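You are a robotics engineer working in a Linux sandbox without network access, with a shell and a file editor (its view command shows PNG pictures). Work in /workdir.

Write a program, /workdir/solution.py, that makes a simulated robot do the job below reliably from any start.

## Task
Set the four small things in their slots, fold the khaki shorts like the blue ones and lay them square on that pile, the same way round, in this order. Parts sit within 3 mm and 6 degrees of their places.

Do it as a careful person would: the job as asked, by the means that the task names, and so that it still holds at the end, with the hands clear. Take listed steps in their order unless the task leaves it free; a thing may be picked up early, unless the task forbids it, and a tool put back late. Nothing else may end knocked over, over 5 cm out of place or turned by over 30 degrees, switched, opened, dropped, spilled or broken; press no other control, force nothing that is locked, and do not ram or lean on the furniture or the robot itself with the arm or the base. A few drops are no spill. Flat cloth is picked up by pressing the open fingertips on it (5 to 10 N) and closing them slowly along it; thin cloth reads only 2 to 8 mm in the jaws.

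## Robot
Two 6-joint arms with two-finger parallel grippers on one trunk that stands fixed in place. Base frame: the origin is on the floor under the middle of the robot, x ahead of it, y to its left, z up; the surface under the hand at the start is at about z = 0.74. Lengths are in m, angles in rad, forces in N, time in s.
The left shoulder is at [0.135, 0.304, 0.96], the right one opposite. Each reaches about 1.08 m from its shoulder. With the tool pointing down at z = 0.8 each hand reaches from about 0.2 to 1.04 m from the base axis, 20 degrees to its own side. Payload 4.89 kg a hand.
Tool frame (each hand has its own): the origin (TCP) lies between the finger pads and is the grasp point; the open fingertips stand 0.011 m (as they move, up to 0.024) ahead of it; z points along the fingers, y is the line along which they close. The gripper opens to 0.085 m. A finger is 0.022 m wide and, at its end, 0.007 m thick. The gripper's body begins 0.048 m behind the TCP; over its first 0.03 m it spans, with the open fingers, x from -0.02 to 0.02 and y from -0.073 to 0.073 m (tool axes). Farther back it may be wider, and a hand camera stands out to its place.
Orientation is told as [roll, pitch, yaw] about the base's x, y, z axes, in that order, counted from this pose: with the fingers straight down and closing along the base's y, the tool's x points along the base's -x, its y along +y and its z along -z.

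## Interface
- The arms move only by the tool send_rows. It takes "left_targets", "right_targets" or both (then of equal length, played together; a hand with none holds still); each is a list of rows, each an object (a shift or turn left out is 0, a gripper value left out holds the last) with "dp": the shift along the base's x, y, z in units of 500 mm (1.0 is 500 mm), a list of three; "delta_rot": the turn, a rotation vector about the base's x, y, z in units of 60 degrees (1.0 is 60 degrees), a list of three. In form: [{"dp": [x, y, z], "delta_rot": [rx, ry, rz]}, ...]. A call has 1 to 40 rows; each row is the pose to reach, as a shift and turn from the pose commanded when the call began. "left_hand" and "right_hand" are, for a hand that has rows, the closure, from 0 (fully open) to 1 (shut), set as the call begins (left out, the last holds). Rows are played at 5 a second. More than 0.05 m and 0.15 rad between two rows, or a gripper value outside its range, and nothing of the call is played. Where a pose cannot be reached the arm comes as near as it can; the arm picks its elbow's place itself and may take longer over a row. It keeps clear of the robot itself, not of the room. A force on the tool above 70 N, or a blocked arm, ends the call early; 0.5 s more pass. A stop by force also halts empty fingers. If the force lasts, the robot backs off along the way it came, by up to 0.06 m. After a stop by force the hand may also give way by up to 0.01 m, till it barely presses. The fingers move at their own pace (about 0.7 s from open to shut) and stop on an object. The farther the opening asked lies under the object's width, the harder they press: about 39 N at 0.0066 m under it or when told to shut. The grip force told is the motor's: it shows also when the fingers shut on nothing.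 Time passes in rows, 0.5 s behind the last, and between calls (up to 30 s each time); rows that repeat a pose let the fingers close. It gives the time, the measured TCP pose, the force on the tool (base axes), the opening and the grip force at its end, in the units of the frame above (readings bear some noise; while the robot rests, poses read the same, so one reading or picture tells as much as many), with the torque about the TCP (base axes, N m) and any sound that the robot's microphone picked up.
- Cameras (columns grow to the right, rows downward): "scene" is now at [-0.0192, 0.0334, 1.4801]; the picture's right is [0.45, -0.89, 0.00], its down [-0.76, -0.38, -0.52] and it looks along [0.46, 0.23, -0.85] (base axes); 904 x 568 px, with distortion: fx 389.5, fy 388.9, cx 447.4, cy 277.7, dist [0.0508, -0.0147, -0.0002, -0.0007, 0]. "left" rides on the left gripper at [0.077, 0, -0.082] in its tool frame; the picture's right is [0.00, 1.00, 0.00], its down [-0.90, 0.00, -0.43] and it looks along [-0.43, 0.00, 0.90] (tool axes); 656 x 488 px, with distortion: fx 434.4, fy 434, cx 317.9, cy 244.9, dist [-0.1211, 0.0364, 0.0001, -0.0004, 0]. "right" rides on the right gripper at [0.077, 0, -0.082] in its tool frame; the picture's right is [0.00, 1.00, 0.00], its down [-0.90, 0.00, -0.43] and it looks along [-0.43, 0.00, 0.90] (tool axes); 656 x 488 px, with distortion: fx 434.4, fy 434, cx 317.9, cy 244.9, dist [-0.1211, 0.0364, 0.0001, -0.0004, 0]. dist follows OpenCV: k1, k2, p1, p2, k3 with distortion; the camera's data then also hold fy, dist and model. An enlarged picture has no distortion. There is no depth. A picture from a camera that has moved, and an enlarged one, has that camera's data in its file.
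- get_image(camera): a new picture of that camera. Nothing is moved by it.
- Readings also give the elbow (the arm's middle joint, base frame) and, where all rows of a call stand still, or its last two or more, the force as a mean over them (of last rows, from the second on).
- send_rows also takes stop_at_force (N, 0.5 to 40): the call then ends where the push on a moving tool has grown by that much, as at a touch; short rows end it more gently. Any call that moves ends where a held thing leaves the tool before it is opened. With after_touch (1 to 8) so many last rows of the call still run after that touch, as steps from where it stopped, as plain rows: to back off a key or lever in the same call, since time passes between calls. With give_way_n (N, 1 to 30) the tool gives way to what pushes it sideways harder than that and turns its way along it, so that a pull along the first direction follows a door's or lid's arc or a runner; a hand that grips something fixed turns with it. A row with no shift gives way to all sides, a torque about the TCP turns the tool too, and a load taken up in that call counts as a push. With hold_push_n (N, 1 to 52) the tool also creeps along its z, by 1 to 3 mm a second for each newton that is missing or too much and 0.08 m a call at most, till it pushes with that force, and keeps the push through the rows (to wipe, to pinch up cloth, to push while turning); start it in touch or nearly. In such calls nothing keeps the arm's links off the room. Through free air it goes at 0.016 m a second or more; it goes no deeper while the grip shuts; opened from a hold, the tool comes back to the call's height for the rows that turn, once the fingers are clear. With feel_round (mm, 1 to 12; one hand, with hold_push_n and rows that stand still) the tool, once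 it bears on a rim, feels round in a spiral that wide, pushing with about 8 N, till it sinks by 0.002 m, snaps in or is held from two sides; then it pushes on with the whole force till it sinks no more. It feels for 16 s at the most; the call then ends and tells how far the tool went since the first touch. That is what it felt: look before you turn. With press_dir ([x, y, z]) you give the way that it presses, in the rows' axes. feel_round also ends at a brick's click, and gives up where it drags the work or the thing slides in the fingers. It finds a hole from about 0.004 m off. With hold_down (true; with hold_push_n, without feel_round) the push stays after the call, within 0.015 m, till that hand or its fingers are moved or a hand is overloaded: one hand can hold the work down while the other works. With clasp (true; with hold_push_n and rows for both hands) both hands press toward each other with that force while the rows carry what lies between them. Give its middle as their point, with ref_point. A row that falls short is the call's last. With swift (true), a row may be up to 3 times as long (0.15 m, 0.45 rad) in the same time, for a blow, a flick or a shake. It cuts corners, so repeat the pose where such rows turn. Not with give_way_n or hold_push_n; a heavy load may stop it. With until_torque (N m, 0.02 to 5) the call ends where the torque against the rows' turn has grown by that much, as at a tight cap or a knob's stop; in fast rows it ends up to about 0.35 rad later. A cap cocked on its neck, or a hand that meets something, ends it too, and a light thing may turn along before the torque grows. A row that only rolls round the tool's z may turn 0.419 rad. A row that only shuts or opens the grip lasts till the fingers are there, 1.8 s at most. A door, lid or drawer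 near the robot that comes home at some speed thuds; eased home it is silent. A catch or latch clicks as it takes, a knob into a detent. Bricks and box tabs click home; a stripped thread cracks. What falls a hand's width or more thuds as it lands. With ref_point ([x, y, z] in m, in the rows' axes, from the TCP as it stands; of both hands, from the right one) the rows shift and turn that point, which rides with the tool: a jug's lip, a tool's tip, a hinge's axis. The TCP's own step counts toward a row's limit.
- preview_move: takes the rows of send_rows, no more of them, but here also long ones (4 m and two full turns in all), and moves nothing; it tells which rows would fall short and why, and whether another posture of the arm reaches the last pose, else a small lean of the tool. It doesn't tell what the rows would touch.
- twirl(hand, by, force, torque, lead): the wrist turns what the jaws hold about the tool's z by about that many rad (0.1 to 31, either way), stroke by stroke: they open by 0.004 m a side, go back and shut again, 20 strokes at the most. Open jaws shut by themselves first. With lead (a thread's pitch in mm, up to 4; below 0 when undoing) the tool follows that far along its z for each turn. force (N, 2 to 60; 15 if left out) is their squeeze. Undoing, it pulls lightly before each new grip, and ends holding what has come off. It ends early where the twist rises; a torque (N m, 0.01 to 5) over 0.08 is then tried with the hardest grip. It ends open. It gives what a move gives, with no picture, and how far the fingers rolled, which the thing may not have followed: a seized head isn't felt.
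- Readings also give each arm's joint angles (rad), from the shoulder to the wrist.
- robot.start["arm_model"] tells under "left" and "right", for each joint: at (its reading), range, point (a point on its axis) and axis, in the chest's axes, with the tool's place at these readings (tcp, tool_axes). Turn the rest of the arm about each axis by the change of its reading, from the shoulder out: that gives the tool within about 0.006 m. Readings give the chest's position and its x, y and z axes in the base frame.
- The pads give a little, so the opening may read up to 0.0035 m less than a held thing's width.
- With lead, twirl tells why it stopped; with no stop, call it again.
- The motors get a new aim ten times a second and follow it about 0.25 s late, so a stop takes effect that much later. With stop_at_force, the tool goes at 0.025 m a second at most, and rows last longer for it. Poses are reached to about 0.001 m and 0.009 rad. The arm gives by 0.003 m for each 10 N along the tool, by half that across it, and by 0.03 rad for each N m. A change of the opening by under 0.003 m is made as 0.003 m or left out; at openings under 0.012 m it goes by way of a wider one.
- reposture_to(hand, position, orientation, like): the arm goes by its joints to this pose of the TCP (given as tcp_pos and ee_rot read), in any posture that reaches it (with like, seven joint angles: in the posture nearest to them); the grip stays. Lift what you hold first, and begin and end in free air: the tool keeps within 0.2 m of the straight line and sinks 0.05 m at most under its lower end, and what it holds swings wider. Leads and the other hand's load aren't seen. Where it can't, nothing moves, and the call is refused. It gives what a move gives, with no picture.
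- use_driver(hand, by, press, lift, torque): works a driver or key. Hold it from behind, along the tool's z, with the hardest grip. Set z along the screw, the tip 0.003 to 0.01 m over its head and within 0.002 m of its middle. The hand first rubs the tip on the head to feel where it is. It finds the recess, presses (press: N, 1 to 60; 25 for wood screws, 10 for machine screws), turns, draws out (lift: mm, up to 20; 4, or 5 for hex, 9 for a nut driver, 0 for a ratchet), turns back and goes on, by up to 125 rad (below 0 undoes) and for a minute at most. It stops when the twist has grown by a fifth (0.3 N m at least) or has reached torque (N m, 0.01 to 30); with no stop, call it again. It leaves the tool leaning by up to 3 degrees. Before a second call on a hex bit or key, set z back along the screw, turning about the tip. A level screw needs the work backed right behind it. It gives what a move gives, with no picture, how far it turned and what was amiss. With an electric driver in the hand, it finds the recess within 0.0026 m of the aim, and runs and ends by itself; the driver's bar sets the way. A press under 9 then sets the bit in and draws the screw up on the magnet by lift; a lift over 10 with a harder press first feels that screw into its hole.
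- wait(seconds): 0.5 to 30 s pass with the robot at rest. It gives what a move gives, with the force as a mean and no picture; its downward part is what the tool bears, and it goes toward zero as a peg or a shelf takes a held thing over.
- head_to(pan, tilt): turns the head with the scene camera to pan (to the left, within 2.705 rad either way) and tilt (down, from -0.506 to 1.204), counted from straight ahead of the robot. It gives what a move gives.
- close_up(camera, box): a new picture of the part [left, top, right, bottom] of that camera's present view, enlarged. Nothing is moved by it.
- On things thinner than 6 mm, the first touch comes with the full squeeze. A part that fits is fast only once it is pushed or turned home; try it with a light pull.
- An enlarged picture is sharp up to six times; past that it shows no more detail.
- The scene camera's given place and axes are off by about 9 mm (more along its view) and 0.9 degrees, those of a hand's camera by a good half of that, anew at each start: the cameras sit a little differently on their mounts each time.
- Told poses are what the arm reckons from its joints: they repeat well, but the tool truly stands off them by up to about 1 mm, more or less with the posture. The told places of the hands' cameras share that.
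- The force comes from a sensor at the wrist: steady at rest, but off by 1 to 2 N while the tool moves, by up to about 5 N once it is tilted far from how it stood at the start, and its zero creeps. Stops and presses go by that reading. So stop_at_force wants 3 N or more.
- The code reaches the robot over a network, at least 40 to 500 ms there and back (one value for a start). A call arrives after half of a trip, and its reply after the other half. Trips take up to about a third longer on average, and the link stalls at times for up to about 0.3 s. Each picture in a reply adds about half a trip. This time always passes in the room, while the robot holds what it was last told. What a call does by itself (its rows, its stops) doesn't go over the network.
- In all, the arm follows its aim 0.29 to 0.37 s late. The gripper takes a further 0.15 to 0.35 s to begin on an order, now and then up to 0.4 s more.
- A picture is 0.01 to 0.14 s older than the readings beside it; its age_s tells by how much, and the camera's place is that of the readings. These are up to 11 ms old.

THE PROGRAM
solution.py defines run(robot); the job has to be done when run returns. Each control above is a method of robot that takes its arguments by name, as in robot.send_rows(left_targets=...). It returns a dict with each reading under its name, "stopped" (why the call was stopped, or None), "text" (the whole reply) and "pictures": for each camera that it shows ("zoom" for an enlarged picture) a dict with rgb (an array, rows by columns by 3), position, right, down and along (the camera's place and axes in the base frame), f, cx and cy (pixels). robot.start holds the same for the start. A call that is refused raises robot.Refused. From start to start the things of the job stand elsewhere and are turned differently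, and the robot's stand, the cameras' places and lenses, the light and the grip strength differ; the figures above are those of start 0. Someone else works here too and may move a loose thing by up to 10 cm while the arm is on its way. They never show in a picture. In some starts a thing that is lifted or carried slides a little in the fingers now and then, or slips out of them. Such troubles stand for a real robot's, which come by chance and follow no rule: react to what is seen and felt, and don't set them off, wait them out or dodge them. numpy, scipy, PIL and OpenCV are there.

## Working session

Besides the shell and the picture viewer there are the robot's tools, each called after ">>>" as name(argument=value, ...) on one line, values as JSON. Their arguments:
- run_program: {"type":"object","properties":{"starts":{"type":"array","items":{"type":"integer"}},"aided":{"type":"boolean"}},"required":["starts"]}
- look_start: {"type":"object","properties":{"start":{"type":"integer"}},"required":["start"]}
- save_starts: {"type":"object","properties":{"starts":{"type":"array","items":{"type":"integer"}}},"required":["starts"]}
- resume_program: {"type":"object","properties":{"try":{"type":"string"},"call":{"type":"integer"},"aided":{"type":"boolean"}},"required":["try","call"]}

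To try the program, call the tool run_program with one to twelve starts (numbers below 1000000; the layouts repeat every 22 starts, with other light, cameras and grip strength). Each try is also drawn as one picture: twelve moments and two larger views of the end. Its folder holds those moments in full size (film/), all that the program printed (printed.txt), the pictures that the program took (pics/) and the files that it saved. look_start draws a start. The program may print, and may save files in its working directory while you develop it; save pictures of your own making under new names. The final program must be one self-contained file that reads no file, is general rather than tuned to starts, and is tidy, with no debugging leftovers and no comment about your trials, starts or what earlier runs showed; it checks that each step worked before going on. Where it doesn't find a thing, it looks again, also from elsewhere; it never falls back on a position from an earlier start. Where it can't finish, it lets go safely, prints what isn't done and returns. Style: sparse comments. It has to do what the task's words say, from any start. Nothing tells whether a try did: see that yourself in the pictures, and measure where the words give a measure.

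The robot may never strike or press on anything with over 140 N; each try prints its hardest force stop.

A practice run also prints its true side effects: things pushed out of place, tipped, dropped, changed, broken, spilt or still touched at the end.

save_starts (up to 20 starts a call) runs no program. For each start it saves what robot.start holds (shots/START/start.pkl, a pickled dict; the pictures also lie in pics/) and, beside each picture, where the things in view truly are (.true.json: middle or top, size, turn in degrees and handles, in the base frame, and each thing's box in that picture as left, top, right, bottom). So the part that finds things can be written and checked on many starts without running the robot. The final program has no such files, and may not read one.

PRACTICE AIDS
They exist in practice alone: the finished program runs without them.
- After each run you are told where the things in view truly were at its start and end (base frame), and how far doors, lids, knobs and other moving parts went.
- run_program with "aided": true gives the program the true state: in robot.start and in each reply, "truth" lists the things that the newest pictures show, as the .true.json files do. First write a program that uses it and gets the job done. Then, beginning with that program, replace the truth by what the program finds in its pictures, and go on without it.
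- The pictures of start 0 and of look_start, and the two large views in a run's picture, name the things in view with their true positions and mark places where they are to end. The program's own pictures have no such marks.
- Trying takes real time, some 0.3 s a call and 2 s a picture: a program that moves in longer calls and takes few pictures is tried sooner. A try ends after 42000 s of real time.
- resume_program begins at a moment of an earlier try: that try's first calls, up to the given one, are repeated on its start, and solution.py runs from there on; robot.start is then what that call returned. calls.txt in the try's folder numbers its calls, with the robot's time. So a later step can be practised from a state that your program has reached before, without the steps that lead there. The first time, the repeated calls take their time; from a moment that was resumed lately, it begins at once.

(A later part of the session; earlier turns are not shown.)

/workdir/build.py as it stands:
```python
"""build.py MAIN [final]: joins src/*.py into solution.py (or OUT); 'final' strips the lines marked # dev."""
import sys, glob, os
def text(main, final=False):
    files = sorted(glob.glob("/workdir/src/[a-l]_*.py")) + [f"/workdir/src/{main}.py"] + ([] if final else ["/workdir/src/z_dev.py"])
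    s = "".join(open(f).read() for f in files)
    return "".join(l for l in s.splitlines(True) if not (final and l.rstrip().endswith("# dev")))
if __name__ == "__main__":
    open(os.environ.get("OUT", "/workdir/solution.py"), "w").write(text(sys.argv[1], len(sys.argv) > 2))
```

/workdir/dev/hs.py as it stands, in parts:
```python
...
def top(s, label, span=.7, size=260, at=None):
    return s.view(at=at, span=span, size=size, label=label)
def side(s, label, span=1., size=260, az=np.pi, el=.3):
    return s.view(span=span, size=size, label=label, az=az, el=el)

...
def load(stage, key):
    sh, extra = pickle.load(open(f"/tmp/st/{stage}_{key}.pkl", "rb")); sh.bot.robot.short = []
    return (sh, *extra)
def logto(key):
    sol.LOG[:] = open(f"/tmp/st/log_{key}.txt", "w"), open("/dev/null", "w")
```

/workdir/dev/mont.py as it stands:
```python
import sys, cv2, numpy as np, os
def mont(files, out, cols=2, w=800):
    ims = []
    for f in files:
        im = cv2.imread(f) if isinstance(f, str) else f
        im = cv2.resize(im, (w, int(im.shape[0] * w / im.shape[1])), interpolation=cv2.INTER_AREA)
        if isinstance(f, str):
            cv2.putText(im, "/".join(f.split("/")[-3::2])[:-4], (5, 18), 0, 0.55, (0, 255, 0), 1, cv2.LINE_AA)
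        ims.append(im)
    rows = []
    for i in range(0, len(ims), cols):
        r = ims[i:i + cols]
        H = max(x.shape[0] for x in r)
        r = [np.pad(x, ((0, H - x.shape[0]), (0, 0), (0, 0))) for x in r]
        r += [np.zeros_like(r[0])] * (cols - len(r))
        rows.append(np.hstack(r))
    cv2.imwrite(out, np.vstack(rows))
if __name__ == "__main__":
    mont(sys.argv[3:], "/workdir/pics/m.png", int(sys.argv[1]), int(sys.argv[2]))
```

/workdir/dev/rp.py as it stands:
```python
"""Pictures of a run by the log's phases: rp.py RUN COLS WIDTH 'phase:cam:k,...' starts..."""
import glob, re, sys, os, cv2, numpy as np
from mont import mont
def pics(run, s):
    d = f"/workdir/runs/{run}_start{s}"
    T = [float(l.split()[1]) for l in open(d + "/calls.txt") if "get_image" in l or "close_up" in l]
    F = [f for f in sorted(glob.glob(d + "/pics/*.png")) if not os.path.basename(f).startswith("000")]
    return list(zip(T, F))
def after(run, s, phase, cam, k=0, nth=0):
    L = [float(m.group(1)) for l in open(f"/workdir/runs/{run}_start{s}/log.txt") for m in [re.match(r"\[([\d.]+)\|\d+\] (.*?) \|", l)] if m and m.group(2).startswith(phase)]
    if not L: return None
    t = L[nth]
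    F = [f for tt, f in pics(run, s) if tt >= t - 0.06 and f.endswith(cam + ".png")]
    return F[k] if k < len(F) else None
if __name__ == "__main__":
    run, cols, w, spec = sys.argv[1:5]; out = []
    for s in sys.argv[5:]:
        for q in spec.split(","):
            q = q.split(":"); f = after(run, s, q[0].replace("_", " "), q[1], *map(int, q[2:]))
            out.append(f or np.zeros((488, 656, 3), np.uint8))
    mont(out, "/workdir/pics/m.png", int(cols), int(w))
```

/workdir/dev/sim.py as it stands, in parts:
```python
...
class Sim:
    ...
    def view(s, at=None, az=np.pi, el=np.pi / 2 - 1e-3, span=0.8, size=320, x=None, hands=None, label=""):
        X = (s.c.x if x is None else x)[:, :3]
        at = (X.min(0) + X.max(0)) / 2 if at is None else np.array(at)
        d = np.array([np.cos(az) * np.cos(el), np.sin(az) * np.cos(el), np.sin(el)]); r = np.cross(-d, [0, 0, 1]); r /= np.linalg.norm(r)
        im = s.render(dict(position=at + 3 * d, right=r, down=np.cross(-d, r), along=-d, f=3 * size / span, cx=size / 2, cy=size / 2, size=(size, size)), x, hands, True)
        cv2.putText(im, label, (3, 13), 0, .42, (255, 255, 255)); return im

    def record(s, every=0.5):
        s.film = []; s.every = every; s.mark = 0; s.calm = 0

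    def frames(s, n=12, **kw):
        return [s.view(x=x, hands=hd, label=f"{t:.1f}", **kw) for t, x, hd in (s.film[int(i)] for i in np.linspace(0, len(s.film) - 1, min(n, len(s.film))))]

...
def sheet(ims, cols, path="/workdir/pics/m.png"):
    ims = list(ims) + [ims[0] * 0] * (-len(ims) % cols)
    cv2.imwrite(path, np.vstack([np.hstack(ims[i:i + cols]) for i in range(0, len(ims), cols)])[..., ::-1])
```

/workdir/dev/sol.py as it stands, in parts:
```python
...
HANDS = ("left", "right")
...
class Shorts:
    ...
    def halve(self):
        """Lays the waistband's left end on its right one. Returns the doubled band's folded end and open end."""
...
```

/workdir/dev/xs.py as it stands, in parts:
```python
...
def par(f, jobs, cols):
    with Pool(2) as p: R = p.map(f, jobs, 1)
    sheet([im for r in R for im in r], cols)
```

View /workdir/pics/m.png

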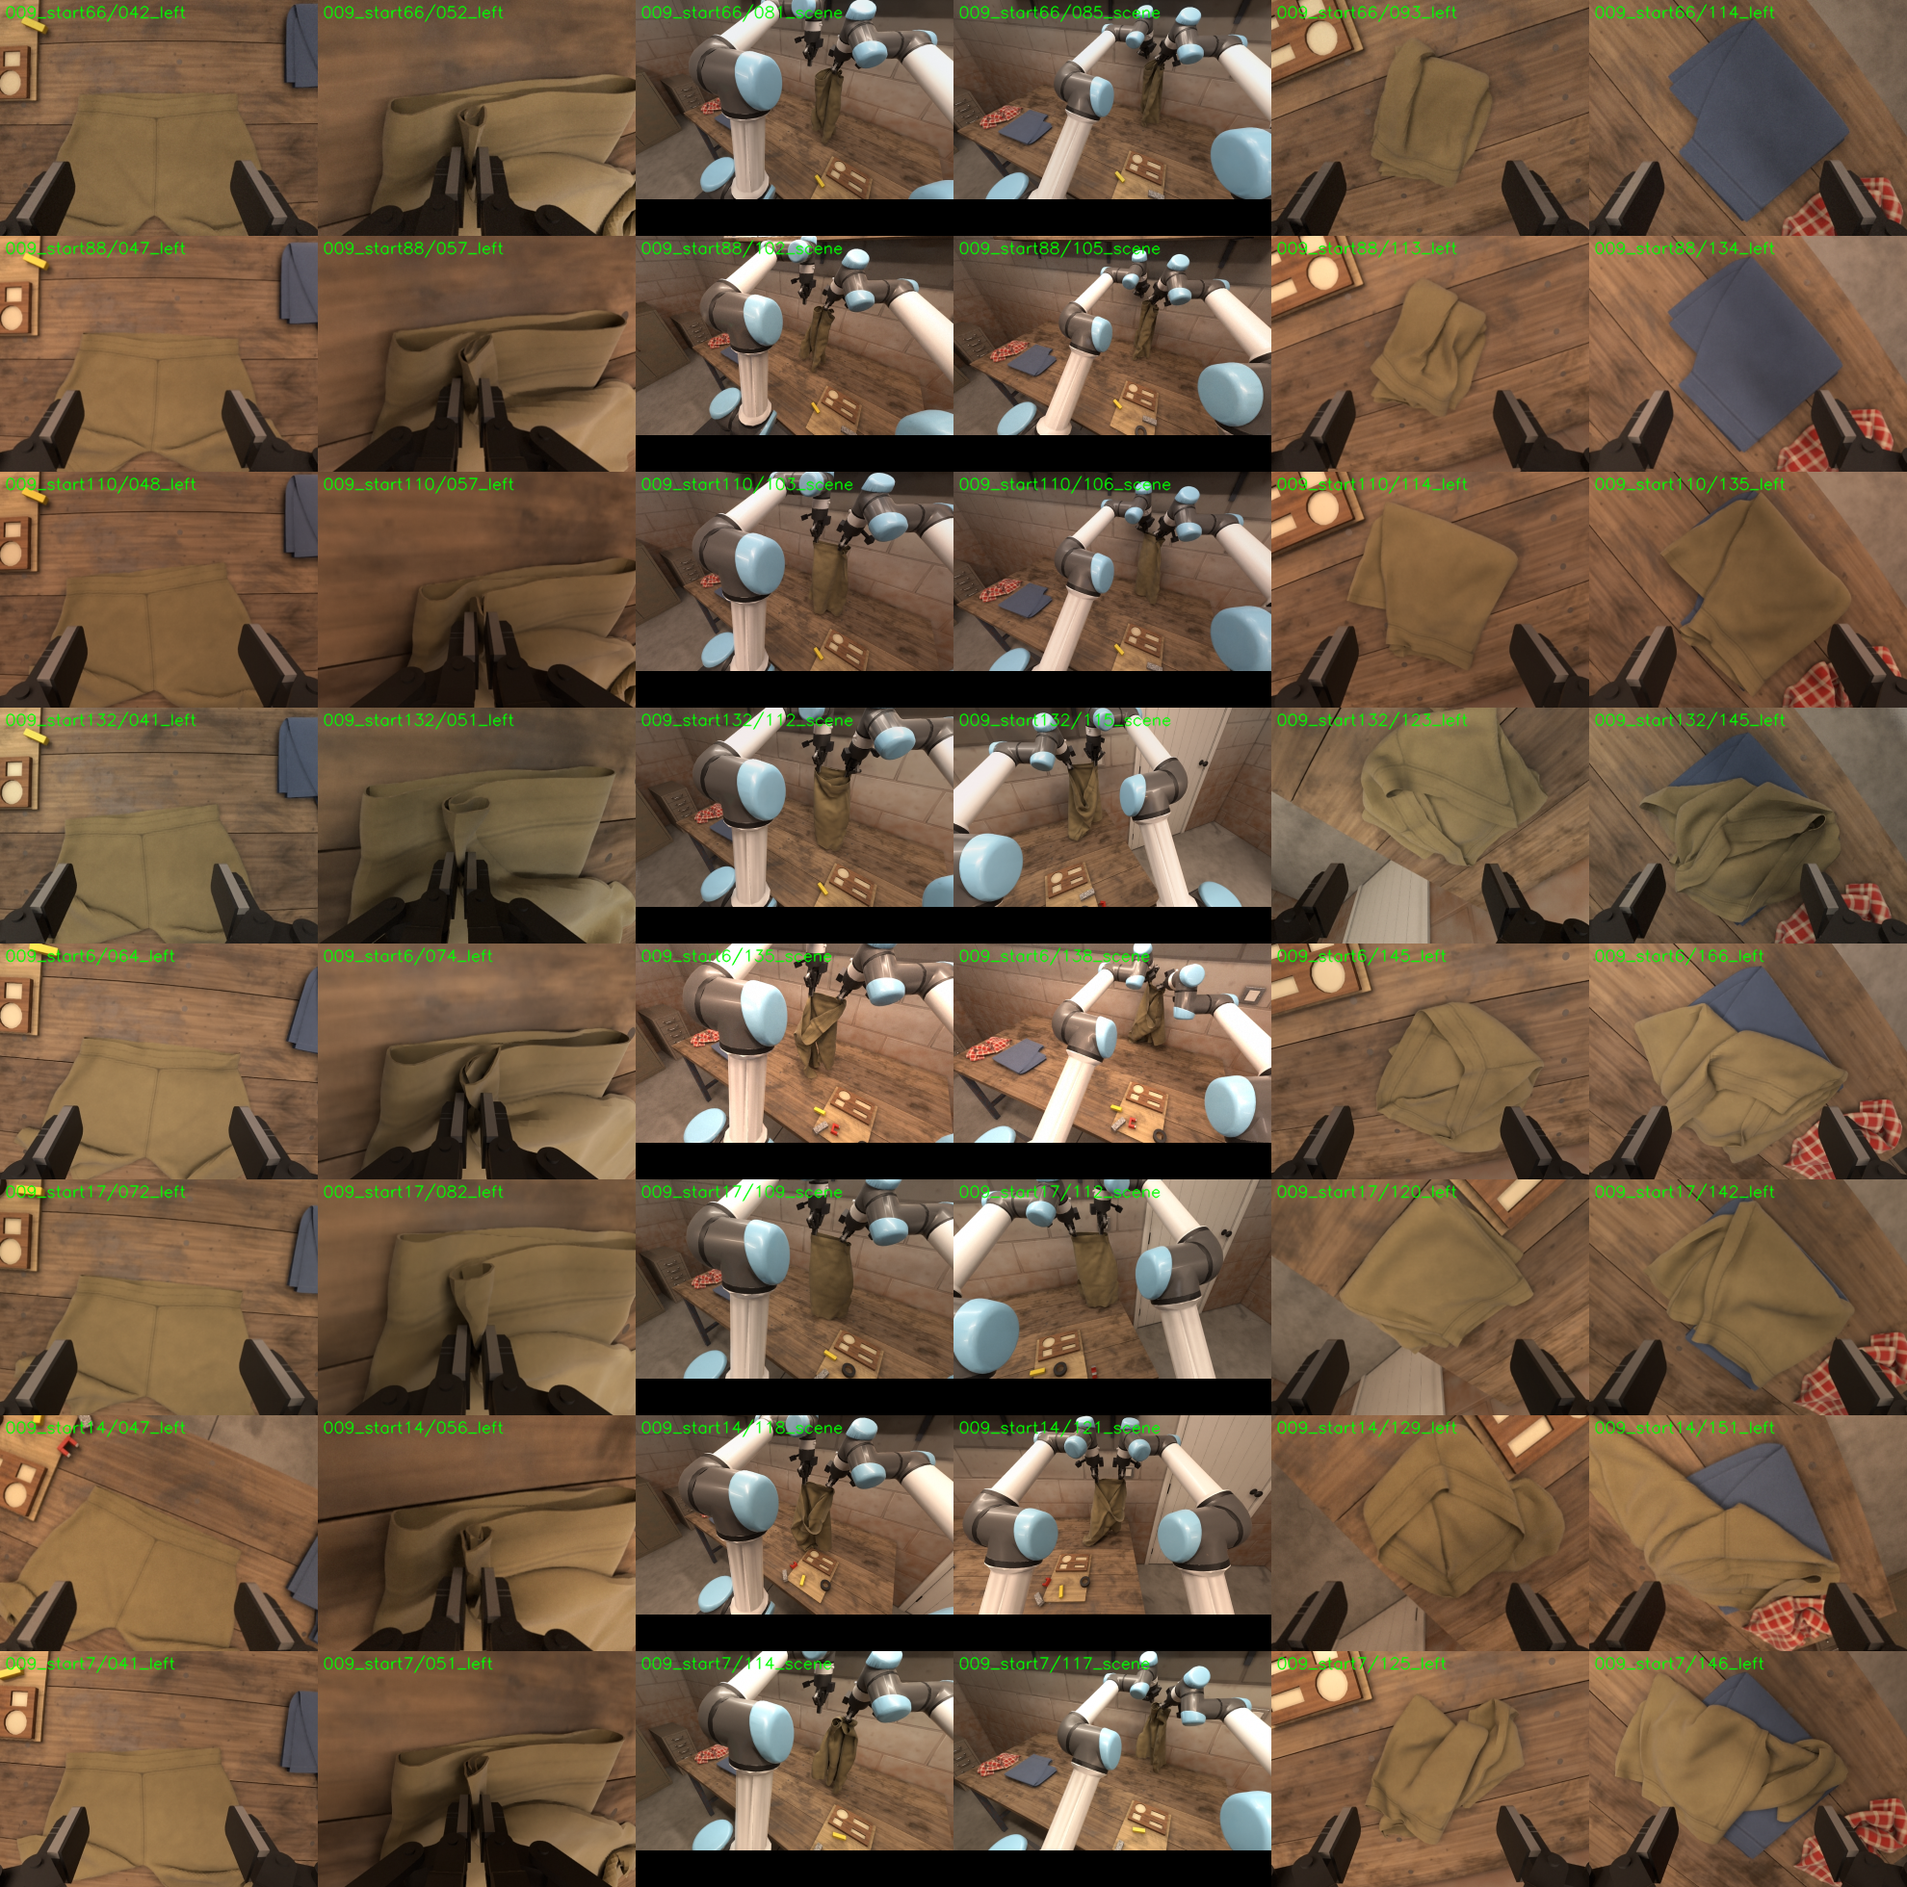

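```bash
cd /workdir/dev && cat mv.py; sed -n 118,149p exp10.py; cat > s3.py <<'EOF'
from hs import *
def f(key):
    logto(key); sh,=load("laid",key); s=sh.bot.robot; ot=sol.trace; ims=[]
    def tr(b,*a):
        ot(b,*a)
        if a[0]=="pinch": s.record(.3)
        if a[0]=="halved": ims.extend(s.frames(7,span=.7,size=260,el=.9,az=2.6,at=[*sh.last+[.05,0],.75]))
    sol.trace=tr
    try: sh.halve()
    except Trouble: pass
    sol.trace=ot
    return ims
if __name__=="__main__": par(f,sys.argv[1:],7)
EOF
python3 s3.py 0_1 17_3 14_0 9_1
```

```text
from lib import *
from exp10 import together, let_go, view, TABLE, waist, pinch
import exp10
def level_lean(h, p, R, limit=0.8):
    """R, leaned about its closing axis as far as the arm needs to reach p."""
    tries = [R @ Rot.from_euler("y", a).as_matrix() for a in sorted(np.arange(-0.8, 0.81, 0.04), key=abs)]
    return tries[np.argmin([max(limit, stretch(h, p, Q)[0]) for Q in tries])]

def lay(b, xw, yc, L=0.62):
    def pose(h, x, z, t, sep=L):
        a = 0.5 * t * (h == "right")
        R = aim(a, t, SG[h] * 1.57 + a); p = np.array([x, yc + SG[h] * sep / 2, z])
        while not reaches(h, p, R): p[0] -= 0.005
        return p, leaned(h, p, R)
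    x0 = max(0.26, xw - 0.2)
    b.move({h: pose(h, x0, 1.24, 0.4) for h in HANDS}, rows=14)
    far = pose("right", xw + 0.325, 0.94, 1.0)[0][0]
    high = np.interp(xw + 0.325 - far, [0, 0.04, 0.1, 0.2], [0.94, 0.98, 1.03, 1.1])
    ways = [(x0 + 0.04, 1.19, 0.4), (x0 + 0.15, 1.12, 0.6), (far, high, 1.0), (xw + 0.39, 0.86, 1.0, 0.59), (xw + 0.43, 0.795, 0.9, 0.57)]
    P = [{h: pose(h, *w) for h in HANDS} for w in ways]
    together(b, P)
    b.play({h: b.line(h, [(b.pos[h] + [0, 0, 0.001], None, 4), (b.pos[h] + [0, 0.04 * SG[h], 0.12] - 0.03 * b.rot[h][:, 2], None, 3)]) for h in HANDS}, {h: 0.3 for h in HANDS})
    b.move({"left": view("left", [xw + 0.1, yc]), "right": ([0.45, -0.05, 1.05], aim(0.9, 1.0))}, grip={h: 0 for h in HANDS}, **FAST)

def fold(b, C, inc, turn, lift=0.75):
    a, z, u, v = waist(C); c = (a + z) / 2; yaw = np.arctan2(v[1], v[0])
    r = np.linalg.norm(z - a) / 2 - 0.022; p = c - r * u + 0.013 * v
    R = lambda s: aim(yaw, 0) @ Rot.from_euler("z", 1.57 + turn * s).as_matrix()
    pinch(b, {"left": (p, TABLE, R(0))}, 0.048)
    b.via("left", [([*(c - r * np.cos(t) * u + (0.013 + 0.85 * r * np.sin(t) * np.sin(inc)) * v), 0.769 + lift * r * np.sin(t) * np.cos(inc) + 0.008 * t / np.pi], R(t / np.pi), 2) for t in np.linspace(0, np.pi, 9)[1:]], turn=0.2)
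    let_go(b, "left")
    b.go("left", *view("left", c + 0.12 * v + 0.1 * u, 0.42), grip=0, **FAST)
    return c, u, v
    ways = [(x0 + 0.04, z + 0.01, 0.4), (x0 + 0.17, z - 0.05, 0.6), (far, 1.01 if far < edge + 0.45 else 0.94, 1.0), (far - 0.02, 0.82, 0.8, L / 2 - 0.03)]
    P = {h: [] for h in HANDS}; last = {h: None for h in HANDS}
    for w in ways:
        n = max(len(b.line(h, [pose(h, *w)], 0.04, frm=last[h])) for h in HANDS)
        for h in HANDS:
            P[h] += b.line(h, [pose(h, *w) + (n,)], 0.04, frm=last[h]); last[h] = P[h][-1]
    b.play(P); log(b, "laid")
    b.play({h: b.line(h, [(b.pos[h] + [0, 0, 0.001], None, 4), (b.pos[h] + [0, 0.04 * SG[h], 0.12], None, 3)]) for h in HANDS}, {h: 0.3 for h in HANDS})
    b.move({"left": view("left", [far - 0.27, yc]), "right": ([0.45, -0.05, 1.05], aim(0.9, 1.0))}, grip={h: 0 for h in HANDS}, **FAST); log(b, "clear")


def waist(C):
    W = C[2:, :2]; a, z = W[np.argsort(-W[:, 1])]
    u = unit(z - a)
    return a, z, u, np.array([-u[1], u[0]])


def fold(b, inc, inset, vg):
    C, t = see(b, "scene", "left")
    a, z, u, v = waist(C); c = (a + z) / 2; yaw = np.arctan2(v[1], v[0])
    say("waistband", np.linalg.norm(z - a), yaw)
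    r = np.linalg.norm(z - a) / 2 + half_width(vg) - 0.187 - inset; p = c - r * u + vg * v
    short = np.interp(vg, [0.018, 0.05], [0.005, 0.018])
    R = lambda t: leaned("left", [*p, 0.85], Rot.from_rotvec(np.r_[v, 0] * t).as_matrix() @ aim(yaw, 0))
    pinch(b, {"left": (p, TABLE, R(0))}, 0.04)
    b.via("left", [([*(c - (r - short * t / np.pi) * np.cos(t) * u + (vg + 0.85 * r * np.sin(t) * np.sin(inc)) * v), 0.769 + 0.75 * r * np.sin(t) * np.cos(inc) + 0.012 * t / np.pi], R(0.4 * t / np.pi), 2) for t in np.linspace(0, np.pi, 9)[1:]]); log(b, "folded")
    b.pic("left")
    let_go(b, "left")
    b.go("left", *view("left", c + 0.12 * v + 0.1 * u, 0.42), grip=0, **FAST)
    return u, v
```

View /workdir/pics/m.png

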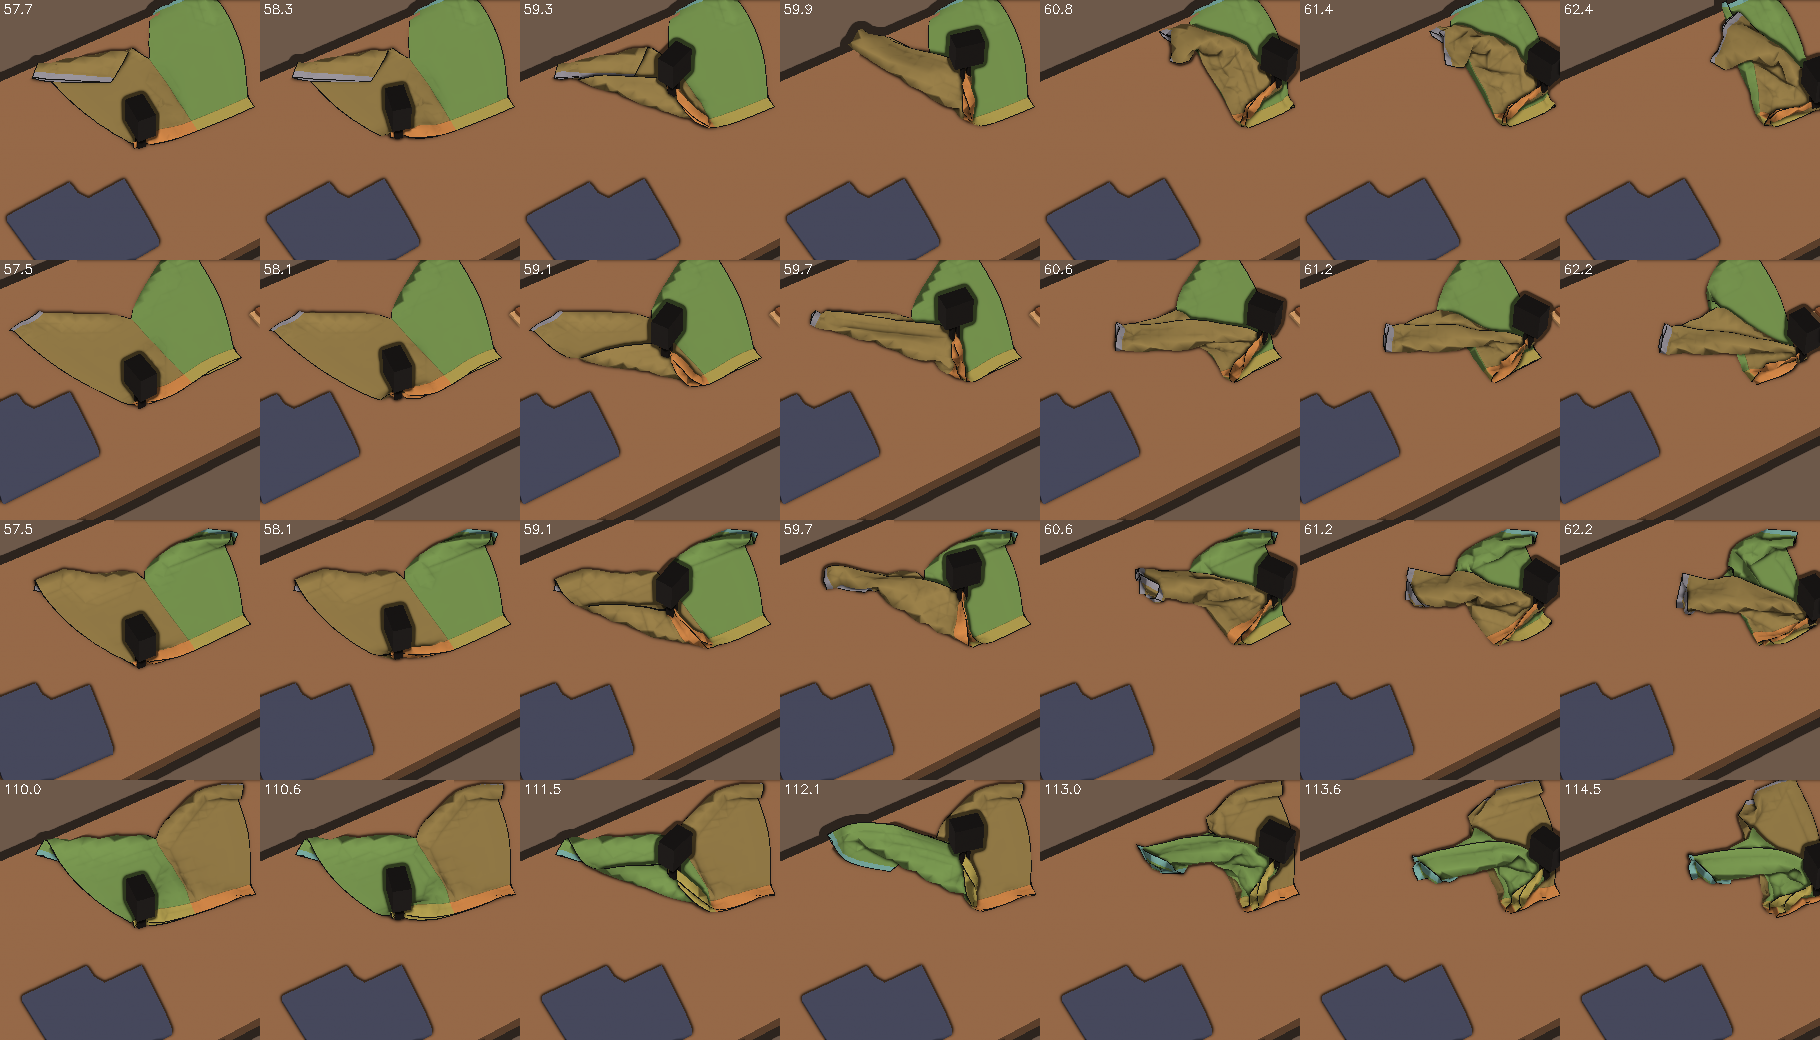

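```bash
cd /workdir/dev && cat > s4.py <<'EOF'
from hs import *
ims=[]
for key in sys.argv[1:]:
    sh,e=load("half",key); s=sh.bot.robot; s.H["left"].p=np.array([0,2,1.])
    ims+=[top(s,key,span=.35,at=[*(e[0]+e[1])/2+[.08,0],.75],size=300)]
    sh,a=load("band",key); s=sh.bot.robot
    print(key,[np.round(s.c.SUV[s.H[h].idx].mean(0),3).tolist()+[sorted(set(np.round(s.c.SUV[s.H[h].idx][:,0],2)))] for h in HANDS])
    ims+=[side(s,key,span=.6,size=300,az=az,el=.1) for az in (np.pi,-np.pi/2,0,np.pi/2)]+[s.view(span=.4,size=300,el=-1.5,az=np.pi)]
sheet(ims,6)
EOF
python3 s4.py 0_1 17_3 14_0 9_1
```

```text
0_1 [[0.005, 0.018, [np.float64(-0.04), np.float64(-0.03), np.float64(-0.02), np.float64(-0.01), np.float64(-0.0), np.float64(0.01), np.float64(0.02), np.float64(0.03)]], [0.176, 0.041, [np.float64(0.16), np.float64(0.17), np.float64(0.18), np.float64(0.19)]]]
17_3 [[0.005, 0.017, [np.float64(-0.04), np.float64(-0.03), np.float64(-0.02), np.float64(-0.01), np.float64(0.01), np.float64(0.02), np.float64(0.03), np.float64(0.04)]], [0.163, 0.035, [np.float64(0.14), np.float64(0.15), np.float64(0.16), np.float64(0.17), np.float64(0.18), np.float64(0.19), np.float64(0.2)]]]
14_0 [[0.009, 0.015, [np.float64(-0.03), np.float64(-0.02), np.float64(-0.01), np.float64(0.01), np.float64(0.02), np.float64(0.03), np.float64(0.04)]], [0.169, 0.029, [np.float64(0.15), np.float64(0.16), np.float64(0.17), np.float64(0.18), np.float64(0.19)]]]
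9_1 [[0.004, 0.019, [np.float64(-0.03), np.float64(-0.02), np.float64(-0.01), np.float64(-0.0), np.float64(0.01), np.float64(0.02), np.float64(0.03), np.float64(0.04)]], [-0.165, 0.033, [np.float64(-0.18), np.float64(-0.17), np.float64(-0.16), np.float64(-0.15), np.float64(-0.14)]]]
```

View /workdir/pics/m.png

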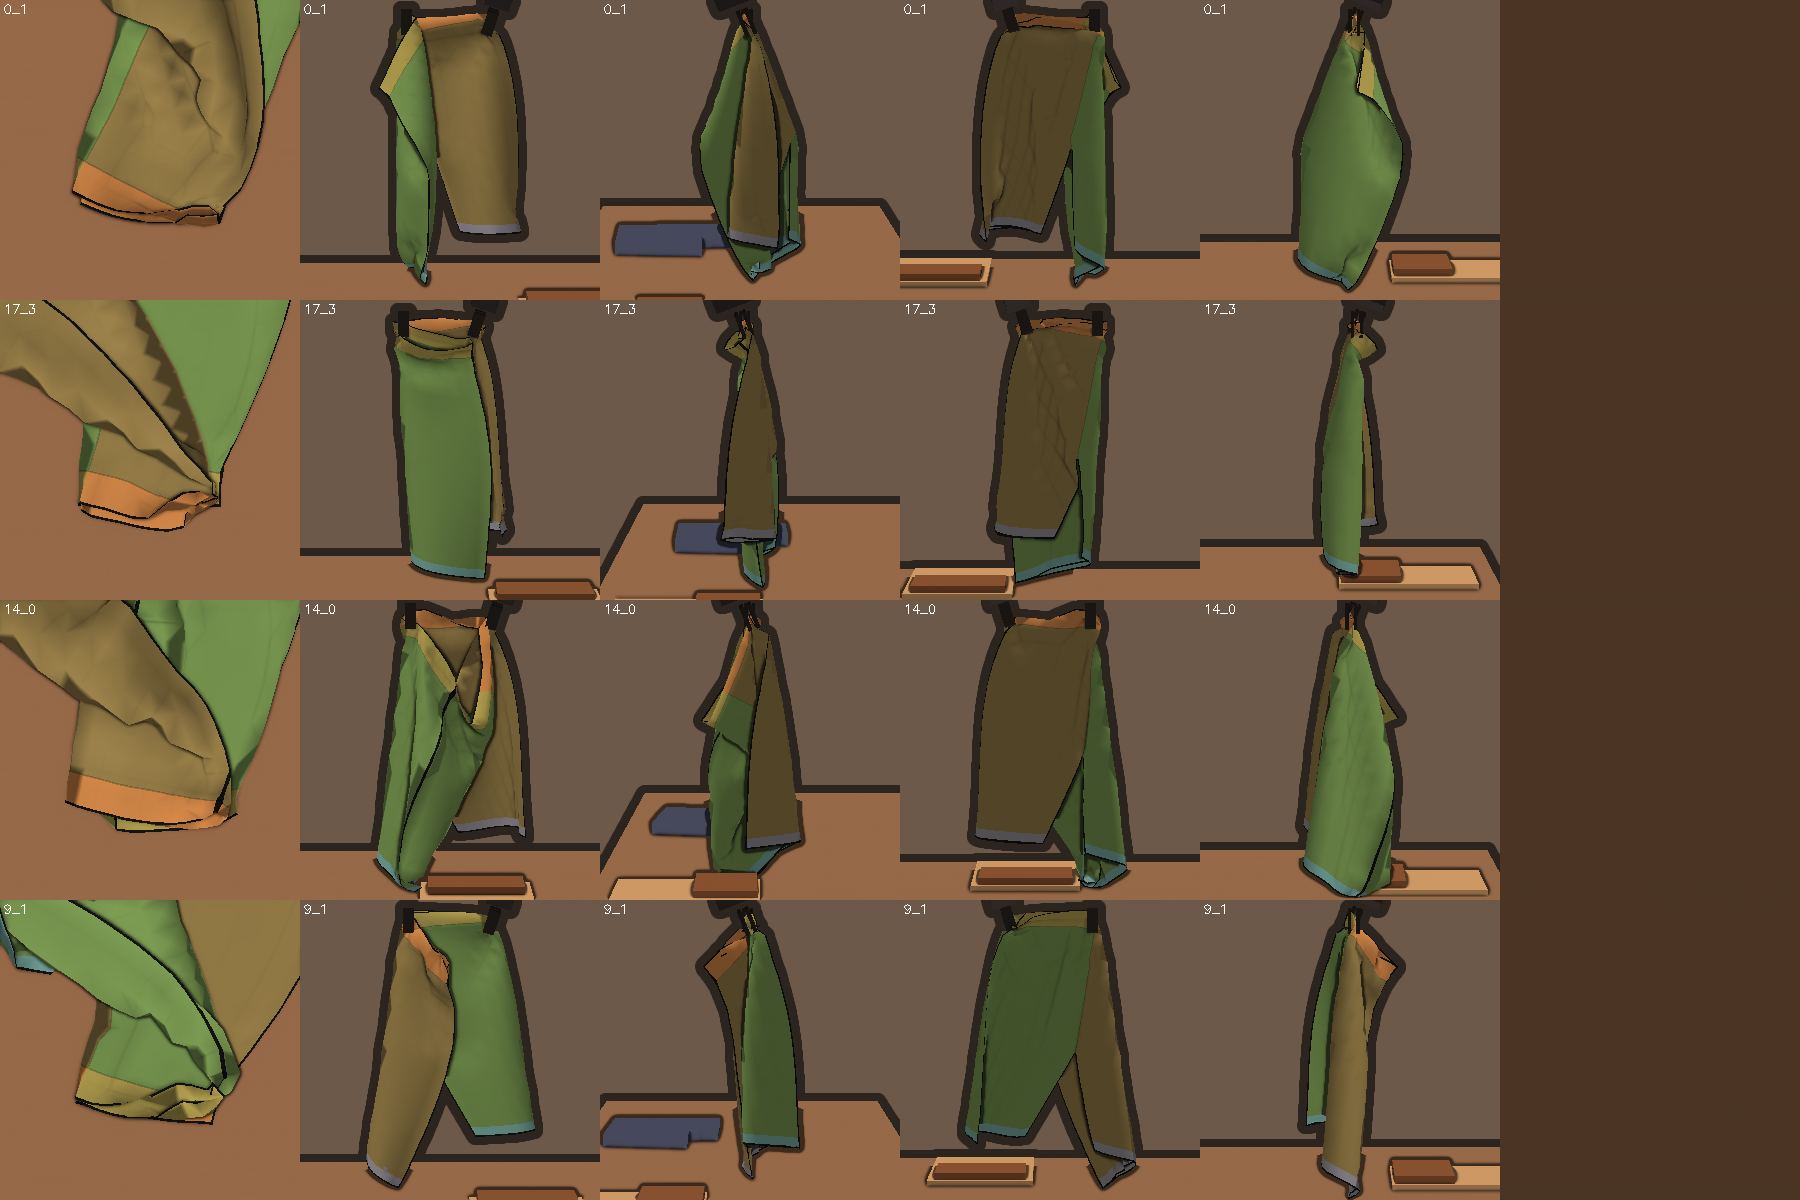

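```bash
cd /workdir && for s in 66 88 110 132 6 17 14 7 5 12 15; do echo "== $s"; grep -E "pinch|lifted|doubled|waistband|\] hang \|" runs/009_start$s/log.txt | sed -E 's/\[[-0-9., ]+\] \[[-0-9., ]+\]//g' | cut -c1-80 | tr '\n' ';'; echo; done; cd dev; python3 rp.py 009 6 330 'folded:left:1,lifted_a:right:0,lifted_a:left:0' 66 88 110 132 6 17 14 7 5 12
```

```text
== 66
waistband 0.3640054944640259 0.005494450203216499;[76.0|1938] pinch left | L  0.0068 R  0.0851 ;doubled: W offsets [[0.145, 0.001], [0.182, -0.004]];[98.4|2365] pinch right | L  0.0851 R  0.0068 ;[101.0|2450] lifted a | L  0.0851 R  0.0053 ;[111.8|2794] pinch left | L  0.0 R  0.0053 ;[116.3|2927] hang | L  0.0 R  0.0053 ;[148.2|3693] pinch left | L  0.0 R  0.0851 ;
== 88
waistband 0.3711940193483726 -0.032333740769092664;[71.6|1865] pinch left | L  0.0091 R  0.0851 ;doubled: W offsets [[0.123, 0.002], [0.177, -0.001]];[90.1|2191] pinch right | L  0.0851 R  0.0084 ;[91.4|2233] lifted b | L  0.0851 R  0.008 ;doubled: W offsets [[0.117, 0.008], [0.177, 0.005]];[107.7|2504] pinch right | L  0.0851 R  0.0049 ;[108.9|2541] lifted a | L  0.0851 R  0.0049 ;[117.2|2774] pinch left | L  0.0 R  0.0049 ;[120.9|2879] hang | L  0.0 R  0.0049 ;[147.5|3617] pinch left | L  0.0 R  0.0851 ;
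== 110
waistband 0.367484693558793 0.08992078903525275;[79.0|2092] pinch left | L  0.007 R  0.0851 ;doubled: W offsets [[0.146, 0.005], [0.182, -0.001]];[100.4|2481] pinch right | L  0.0851 R  0.0035 ;[101.6|2520] lifted g | L  0.0851 R  0.0032 ;doubled: W offsets [[0.141, 0.007], [0.166, 0.003]];[117.3|2778] pinch right | L  0.0851 R  0.008 ;[118.5|2817] lifted a | L  0.0851 R  0.0067 ;[127.2|3216] pinch left | L  0.0019 R  0.0067 ;[130.8|3376] hang | L  0.0019 R  0.0067 ;[161.6|4179] pinch left | L  0.0061 R  0.0851 ;
== 132
waistband 0.3657758876689386 0.09858051363880282;[68.6|1783] pinch left | L  0.0081 R  0.0853 ;doubled: W offsets [[0.124, 0.007], [0.18, 0.0]];[86.5|2110] pinch right | L  0.0853 R  0.0105 ;[87.8|2141] lifted a | L  0.0853 R  0.0105 ;doubled: W offsets [[0.133, 0.004], [0.174, 0.004]];[103.4|2440] pinch right | L  0.0853 R  0.0068 ;[104.7|2479] lifted b | L  0.0853 R  0.0059 ;doubled: W offsets [[0.133, -0.004], [0.168, 0.004]];[120.8|2762] pinch right | L  0.0853 R  0.0081 ;[122.1|2799] lifted g | L  0.0853 R  0.0068 ;[130.6|3121] pinch left | L  0.0019 R  0.0068 ;[134.3|3327] hang | L  0.0019 R  0.0059 ;[162.9|4025] pinch left | L  0.0053 R  0.0853 ;
== 6
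waistband 0.36501232855891325 -0.008218993007807455;[114.8|2742] pinch left | L  0.0078 R  0.0851 ;doubled: W offsets [[0.136, -0.01], [0.179, -0.008]];[137.3|3341] pinch right | L  0.0851 R  0.0044 ;[139.2|3400] lifted g | L  0.0851 R  0.0041 ;doubled: W offsets [[0.125, 0.003], [0.169, 0.007]];[158.2|3614] pinch right | L  0.0851 R  0.0019 ;[160.0|3672] lifted a | L  0.0851 R  0.0019 ;doubled: W offsets [[0.129, -0.005], [0.172, 0.005]];[183.2|4025] pinch right | L  0.0851 R  0.003 ;[185.1|4077] lifted b | L  0.0851 R  0.003 ;[197.5|4404] pinch left | L  0.0096 R  0.003 ;[201.8|4491] hang | L  0.0092 R  0.003 ;[234.0|4983] pinch left | L  0.0037 R  0.0851 ;
== 17
waistband 0.37206585438602136 -0.018814983795886534;[130.3|3107] pinch left | L  0.0068 R  0.0851 ;doubled: W offsets [[0.158, 0.016], [0.179, -0.004]];[155.3|3635] pinch right | L  0.0851 R  0.0029 ;[157.7|3708] lifted a | L  0.0851 R  0.0029 ;[174.5|4159] pinch left | L  0.0033 R  0.0029 ;[179.4|4304] hang | L  0.0024 R  0.0029 ;[217.1|4954] pinch left | L  0.0092 R  0.0847 ;
== 14
waistband 0.36719613287724034 -0.03268590251416948;[70.4|1964] pinch left | L  0.0085 R  0.0853 ;doubled: W offsets [[0.146, 0.007], [0.18, 0.001]];[88.9|2258] pinch right | L  0.0853 R  0.0015 ;[90.2|2292] lifted a | L  0.0853 R  0.0015 ;doubled: W offsets [[0.158, 0.009], [0.177, 0.001]];[106.2|2539] pinch right | L  0.0853 R  0.0027 ;[107.5|2570] lifted g | L  0.0853 R  0.0025 ;doubled: W offsets [[0.155, 0.007], [0.183, -0.007]];[123.2|2805] pinch right | L  0.0853 R  0.0025 ;[124.5|2845] lifted b | L  0.0853 R  0.002 ;[133.8|3204] pinch left | L  0.0088 R  0.002 ;[137.8|3356] hang | L  0.0085 R  0.002 ;[167.1|3944] pinch left | L  0.0032 R  0.0853 ;
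== 7
waistband 0.3643144246389374 0.11277907309712515;[69.9|1764] pinch left | L  0.0056 R  0.0852 ;doubled: W offsets [[0.129, 0.001], [0.179, -0.002]];[91.5|2097] pinch right | L  0.0852 R  0.0112 ;[93.2|2140] lifted a | L  0.0852 R  0.0108 ;doubled: W offsets [[0.133, -0.001], [0.174, 0.002]];[110.5|2420] pinch right | L  0.0852 R  0.0064 ;[112.1|2471] lifted g | L  0.0852 R  0.006 ;doubled: W offsets [[0.12, 0.011], [0.159, 0.015]];[131.8|2758] pinch right | L  0.0852 R  0.0096 ;[133.4|2810] lifted b | L  0.0852 R  0.0084 ;[142.6|3308] pinch left | L  0.0 R  0.0088 ;[147.5|3470] hang | L  0.0 R  0.008 ;[178.4|4239] pinch left | L  0.0068 R  0.0852 ;
== 5
waistband 0.36900542001439496 0.0054200011265226;[69.3|1796] pinch left | L  0.0048 R  0.0853 ;doubled: W offsets [[0.143, 0.001], [0.181, -0.003]];[86.9|2065] pinch right | L  0.0853 R  0.0 ;[88.3|2083] lifted a | L  0.0853 R  0.0 ;doubled: W offsets [[0.153, 0.001], [0.182, -0.003]];[104.6|2322] pinch right | L  0.0853 R  0.0017 ;[105.8|2350] lifted g | L  0.0853 R  0.0017 ;doubled: W offsets [[0.146, 0.012], [0.182, 0.002]];[122.6|2580] pinch right | L  0.0853 R  0.0017 ;[124.0|2613] lifted b | L  0.0853 R  0.0017 ;[133.8|2858] pinch left | L  0.0099 R  0.0017 ;[137.6|2989] hang | L  0.0095 R  0.0017 ;[166.9|3753] pinch left | L  0.0041 R  0.0847 ;
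== 12
waistband 0.37039033464711246 0.25938500104440076;[82.6|2078] pinch left | L  0.0068 R  0.0852 ;doubled: W offsets [[0.172, 0.01], [0.095, 0.017]];[105.2|2521] pinch right | L  0.0852 R  0.0 ;[107.3|2579] lifted g | L  0.0852 R  0.0 ;doubled: W offsets [[0.167, -0.001], [0.103, 0.002]];[130.2|2862] pinch right | L  0.0852 R  0.0023 ;[132.2|2935] lifted a | L  0.0852 R  0.002 ;doubled: W offsets [[0.171, -0.001], [0.102, -0.0]];[153.3|3401] pinch right | L  0.0852 R  0.0016 ;[155.4|3455] lifted b | L  0.0852 R  0.0016 ;[167.4|3719] pinch left | L  0.0104 R  0.0016 ;[173.1|3866] hang | L  0.01 R  0.0016 ;[208.5|4554] pinch left | L  0.0085 R  0.0848 ;
== 15
waistband 0.3573149870912218 0.041992107221369555;[68.7|1815] pinch left | L  0.0076 R  0.0852 ;doubled: W offsets [[0.169, 0.008], [0.104, 0.009]];[87.2|2030] pinch right | L  0.0852 R  0.0 ;[88.6|2035] lifted a | L  0.0852 R  0.0 ;doubled: W offsets [[0.17, -0.002], [0.105, 0.002]];[104.0|2192] pinch right | L  0.0852 R  0.0 ;[105.4|2230] lifted g | L  0.0852 R  0.0 ;doubled: W offsets [[0.17, 0.003], [0.107, 0.003]];[120.7|2393] pinch right | L  0.0852 R  0.0 ;[122.1|2401] lifted b | L  0.0852 R  0.0 ;[131.7|2532] pinch left | L  0.0072 R  0.0 ;[135.5|2638] hang | L  0.0056 R  0.0 ;[166.1|3585] pinch left | L  0.006 R  0.0852 ;
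```

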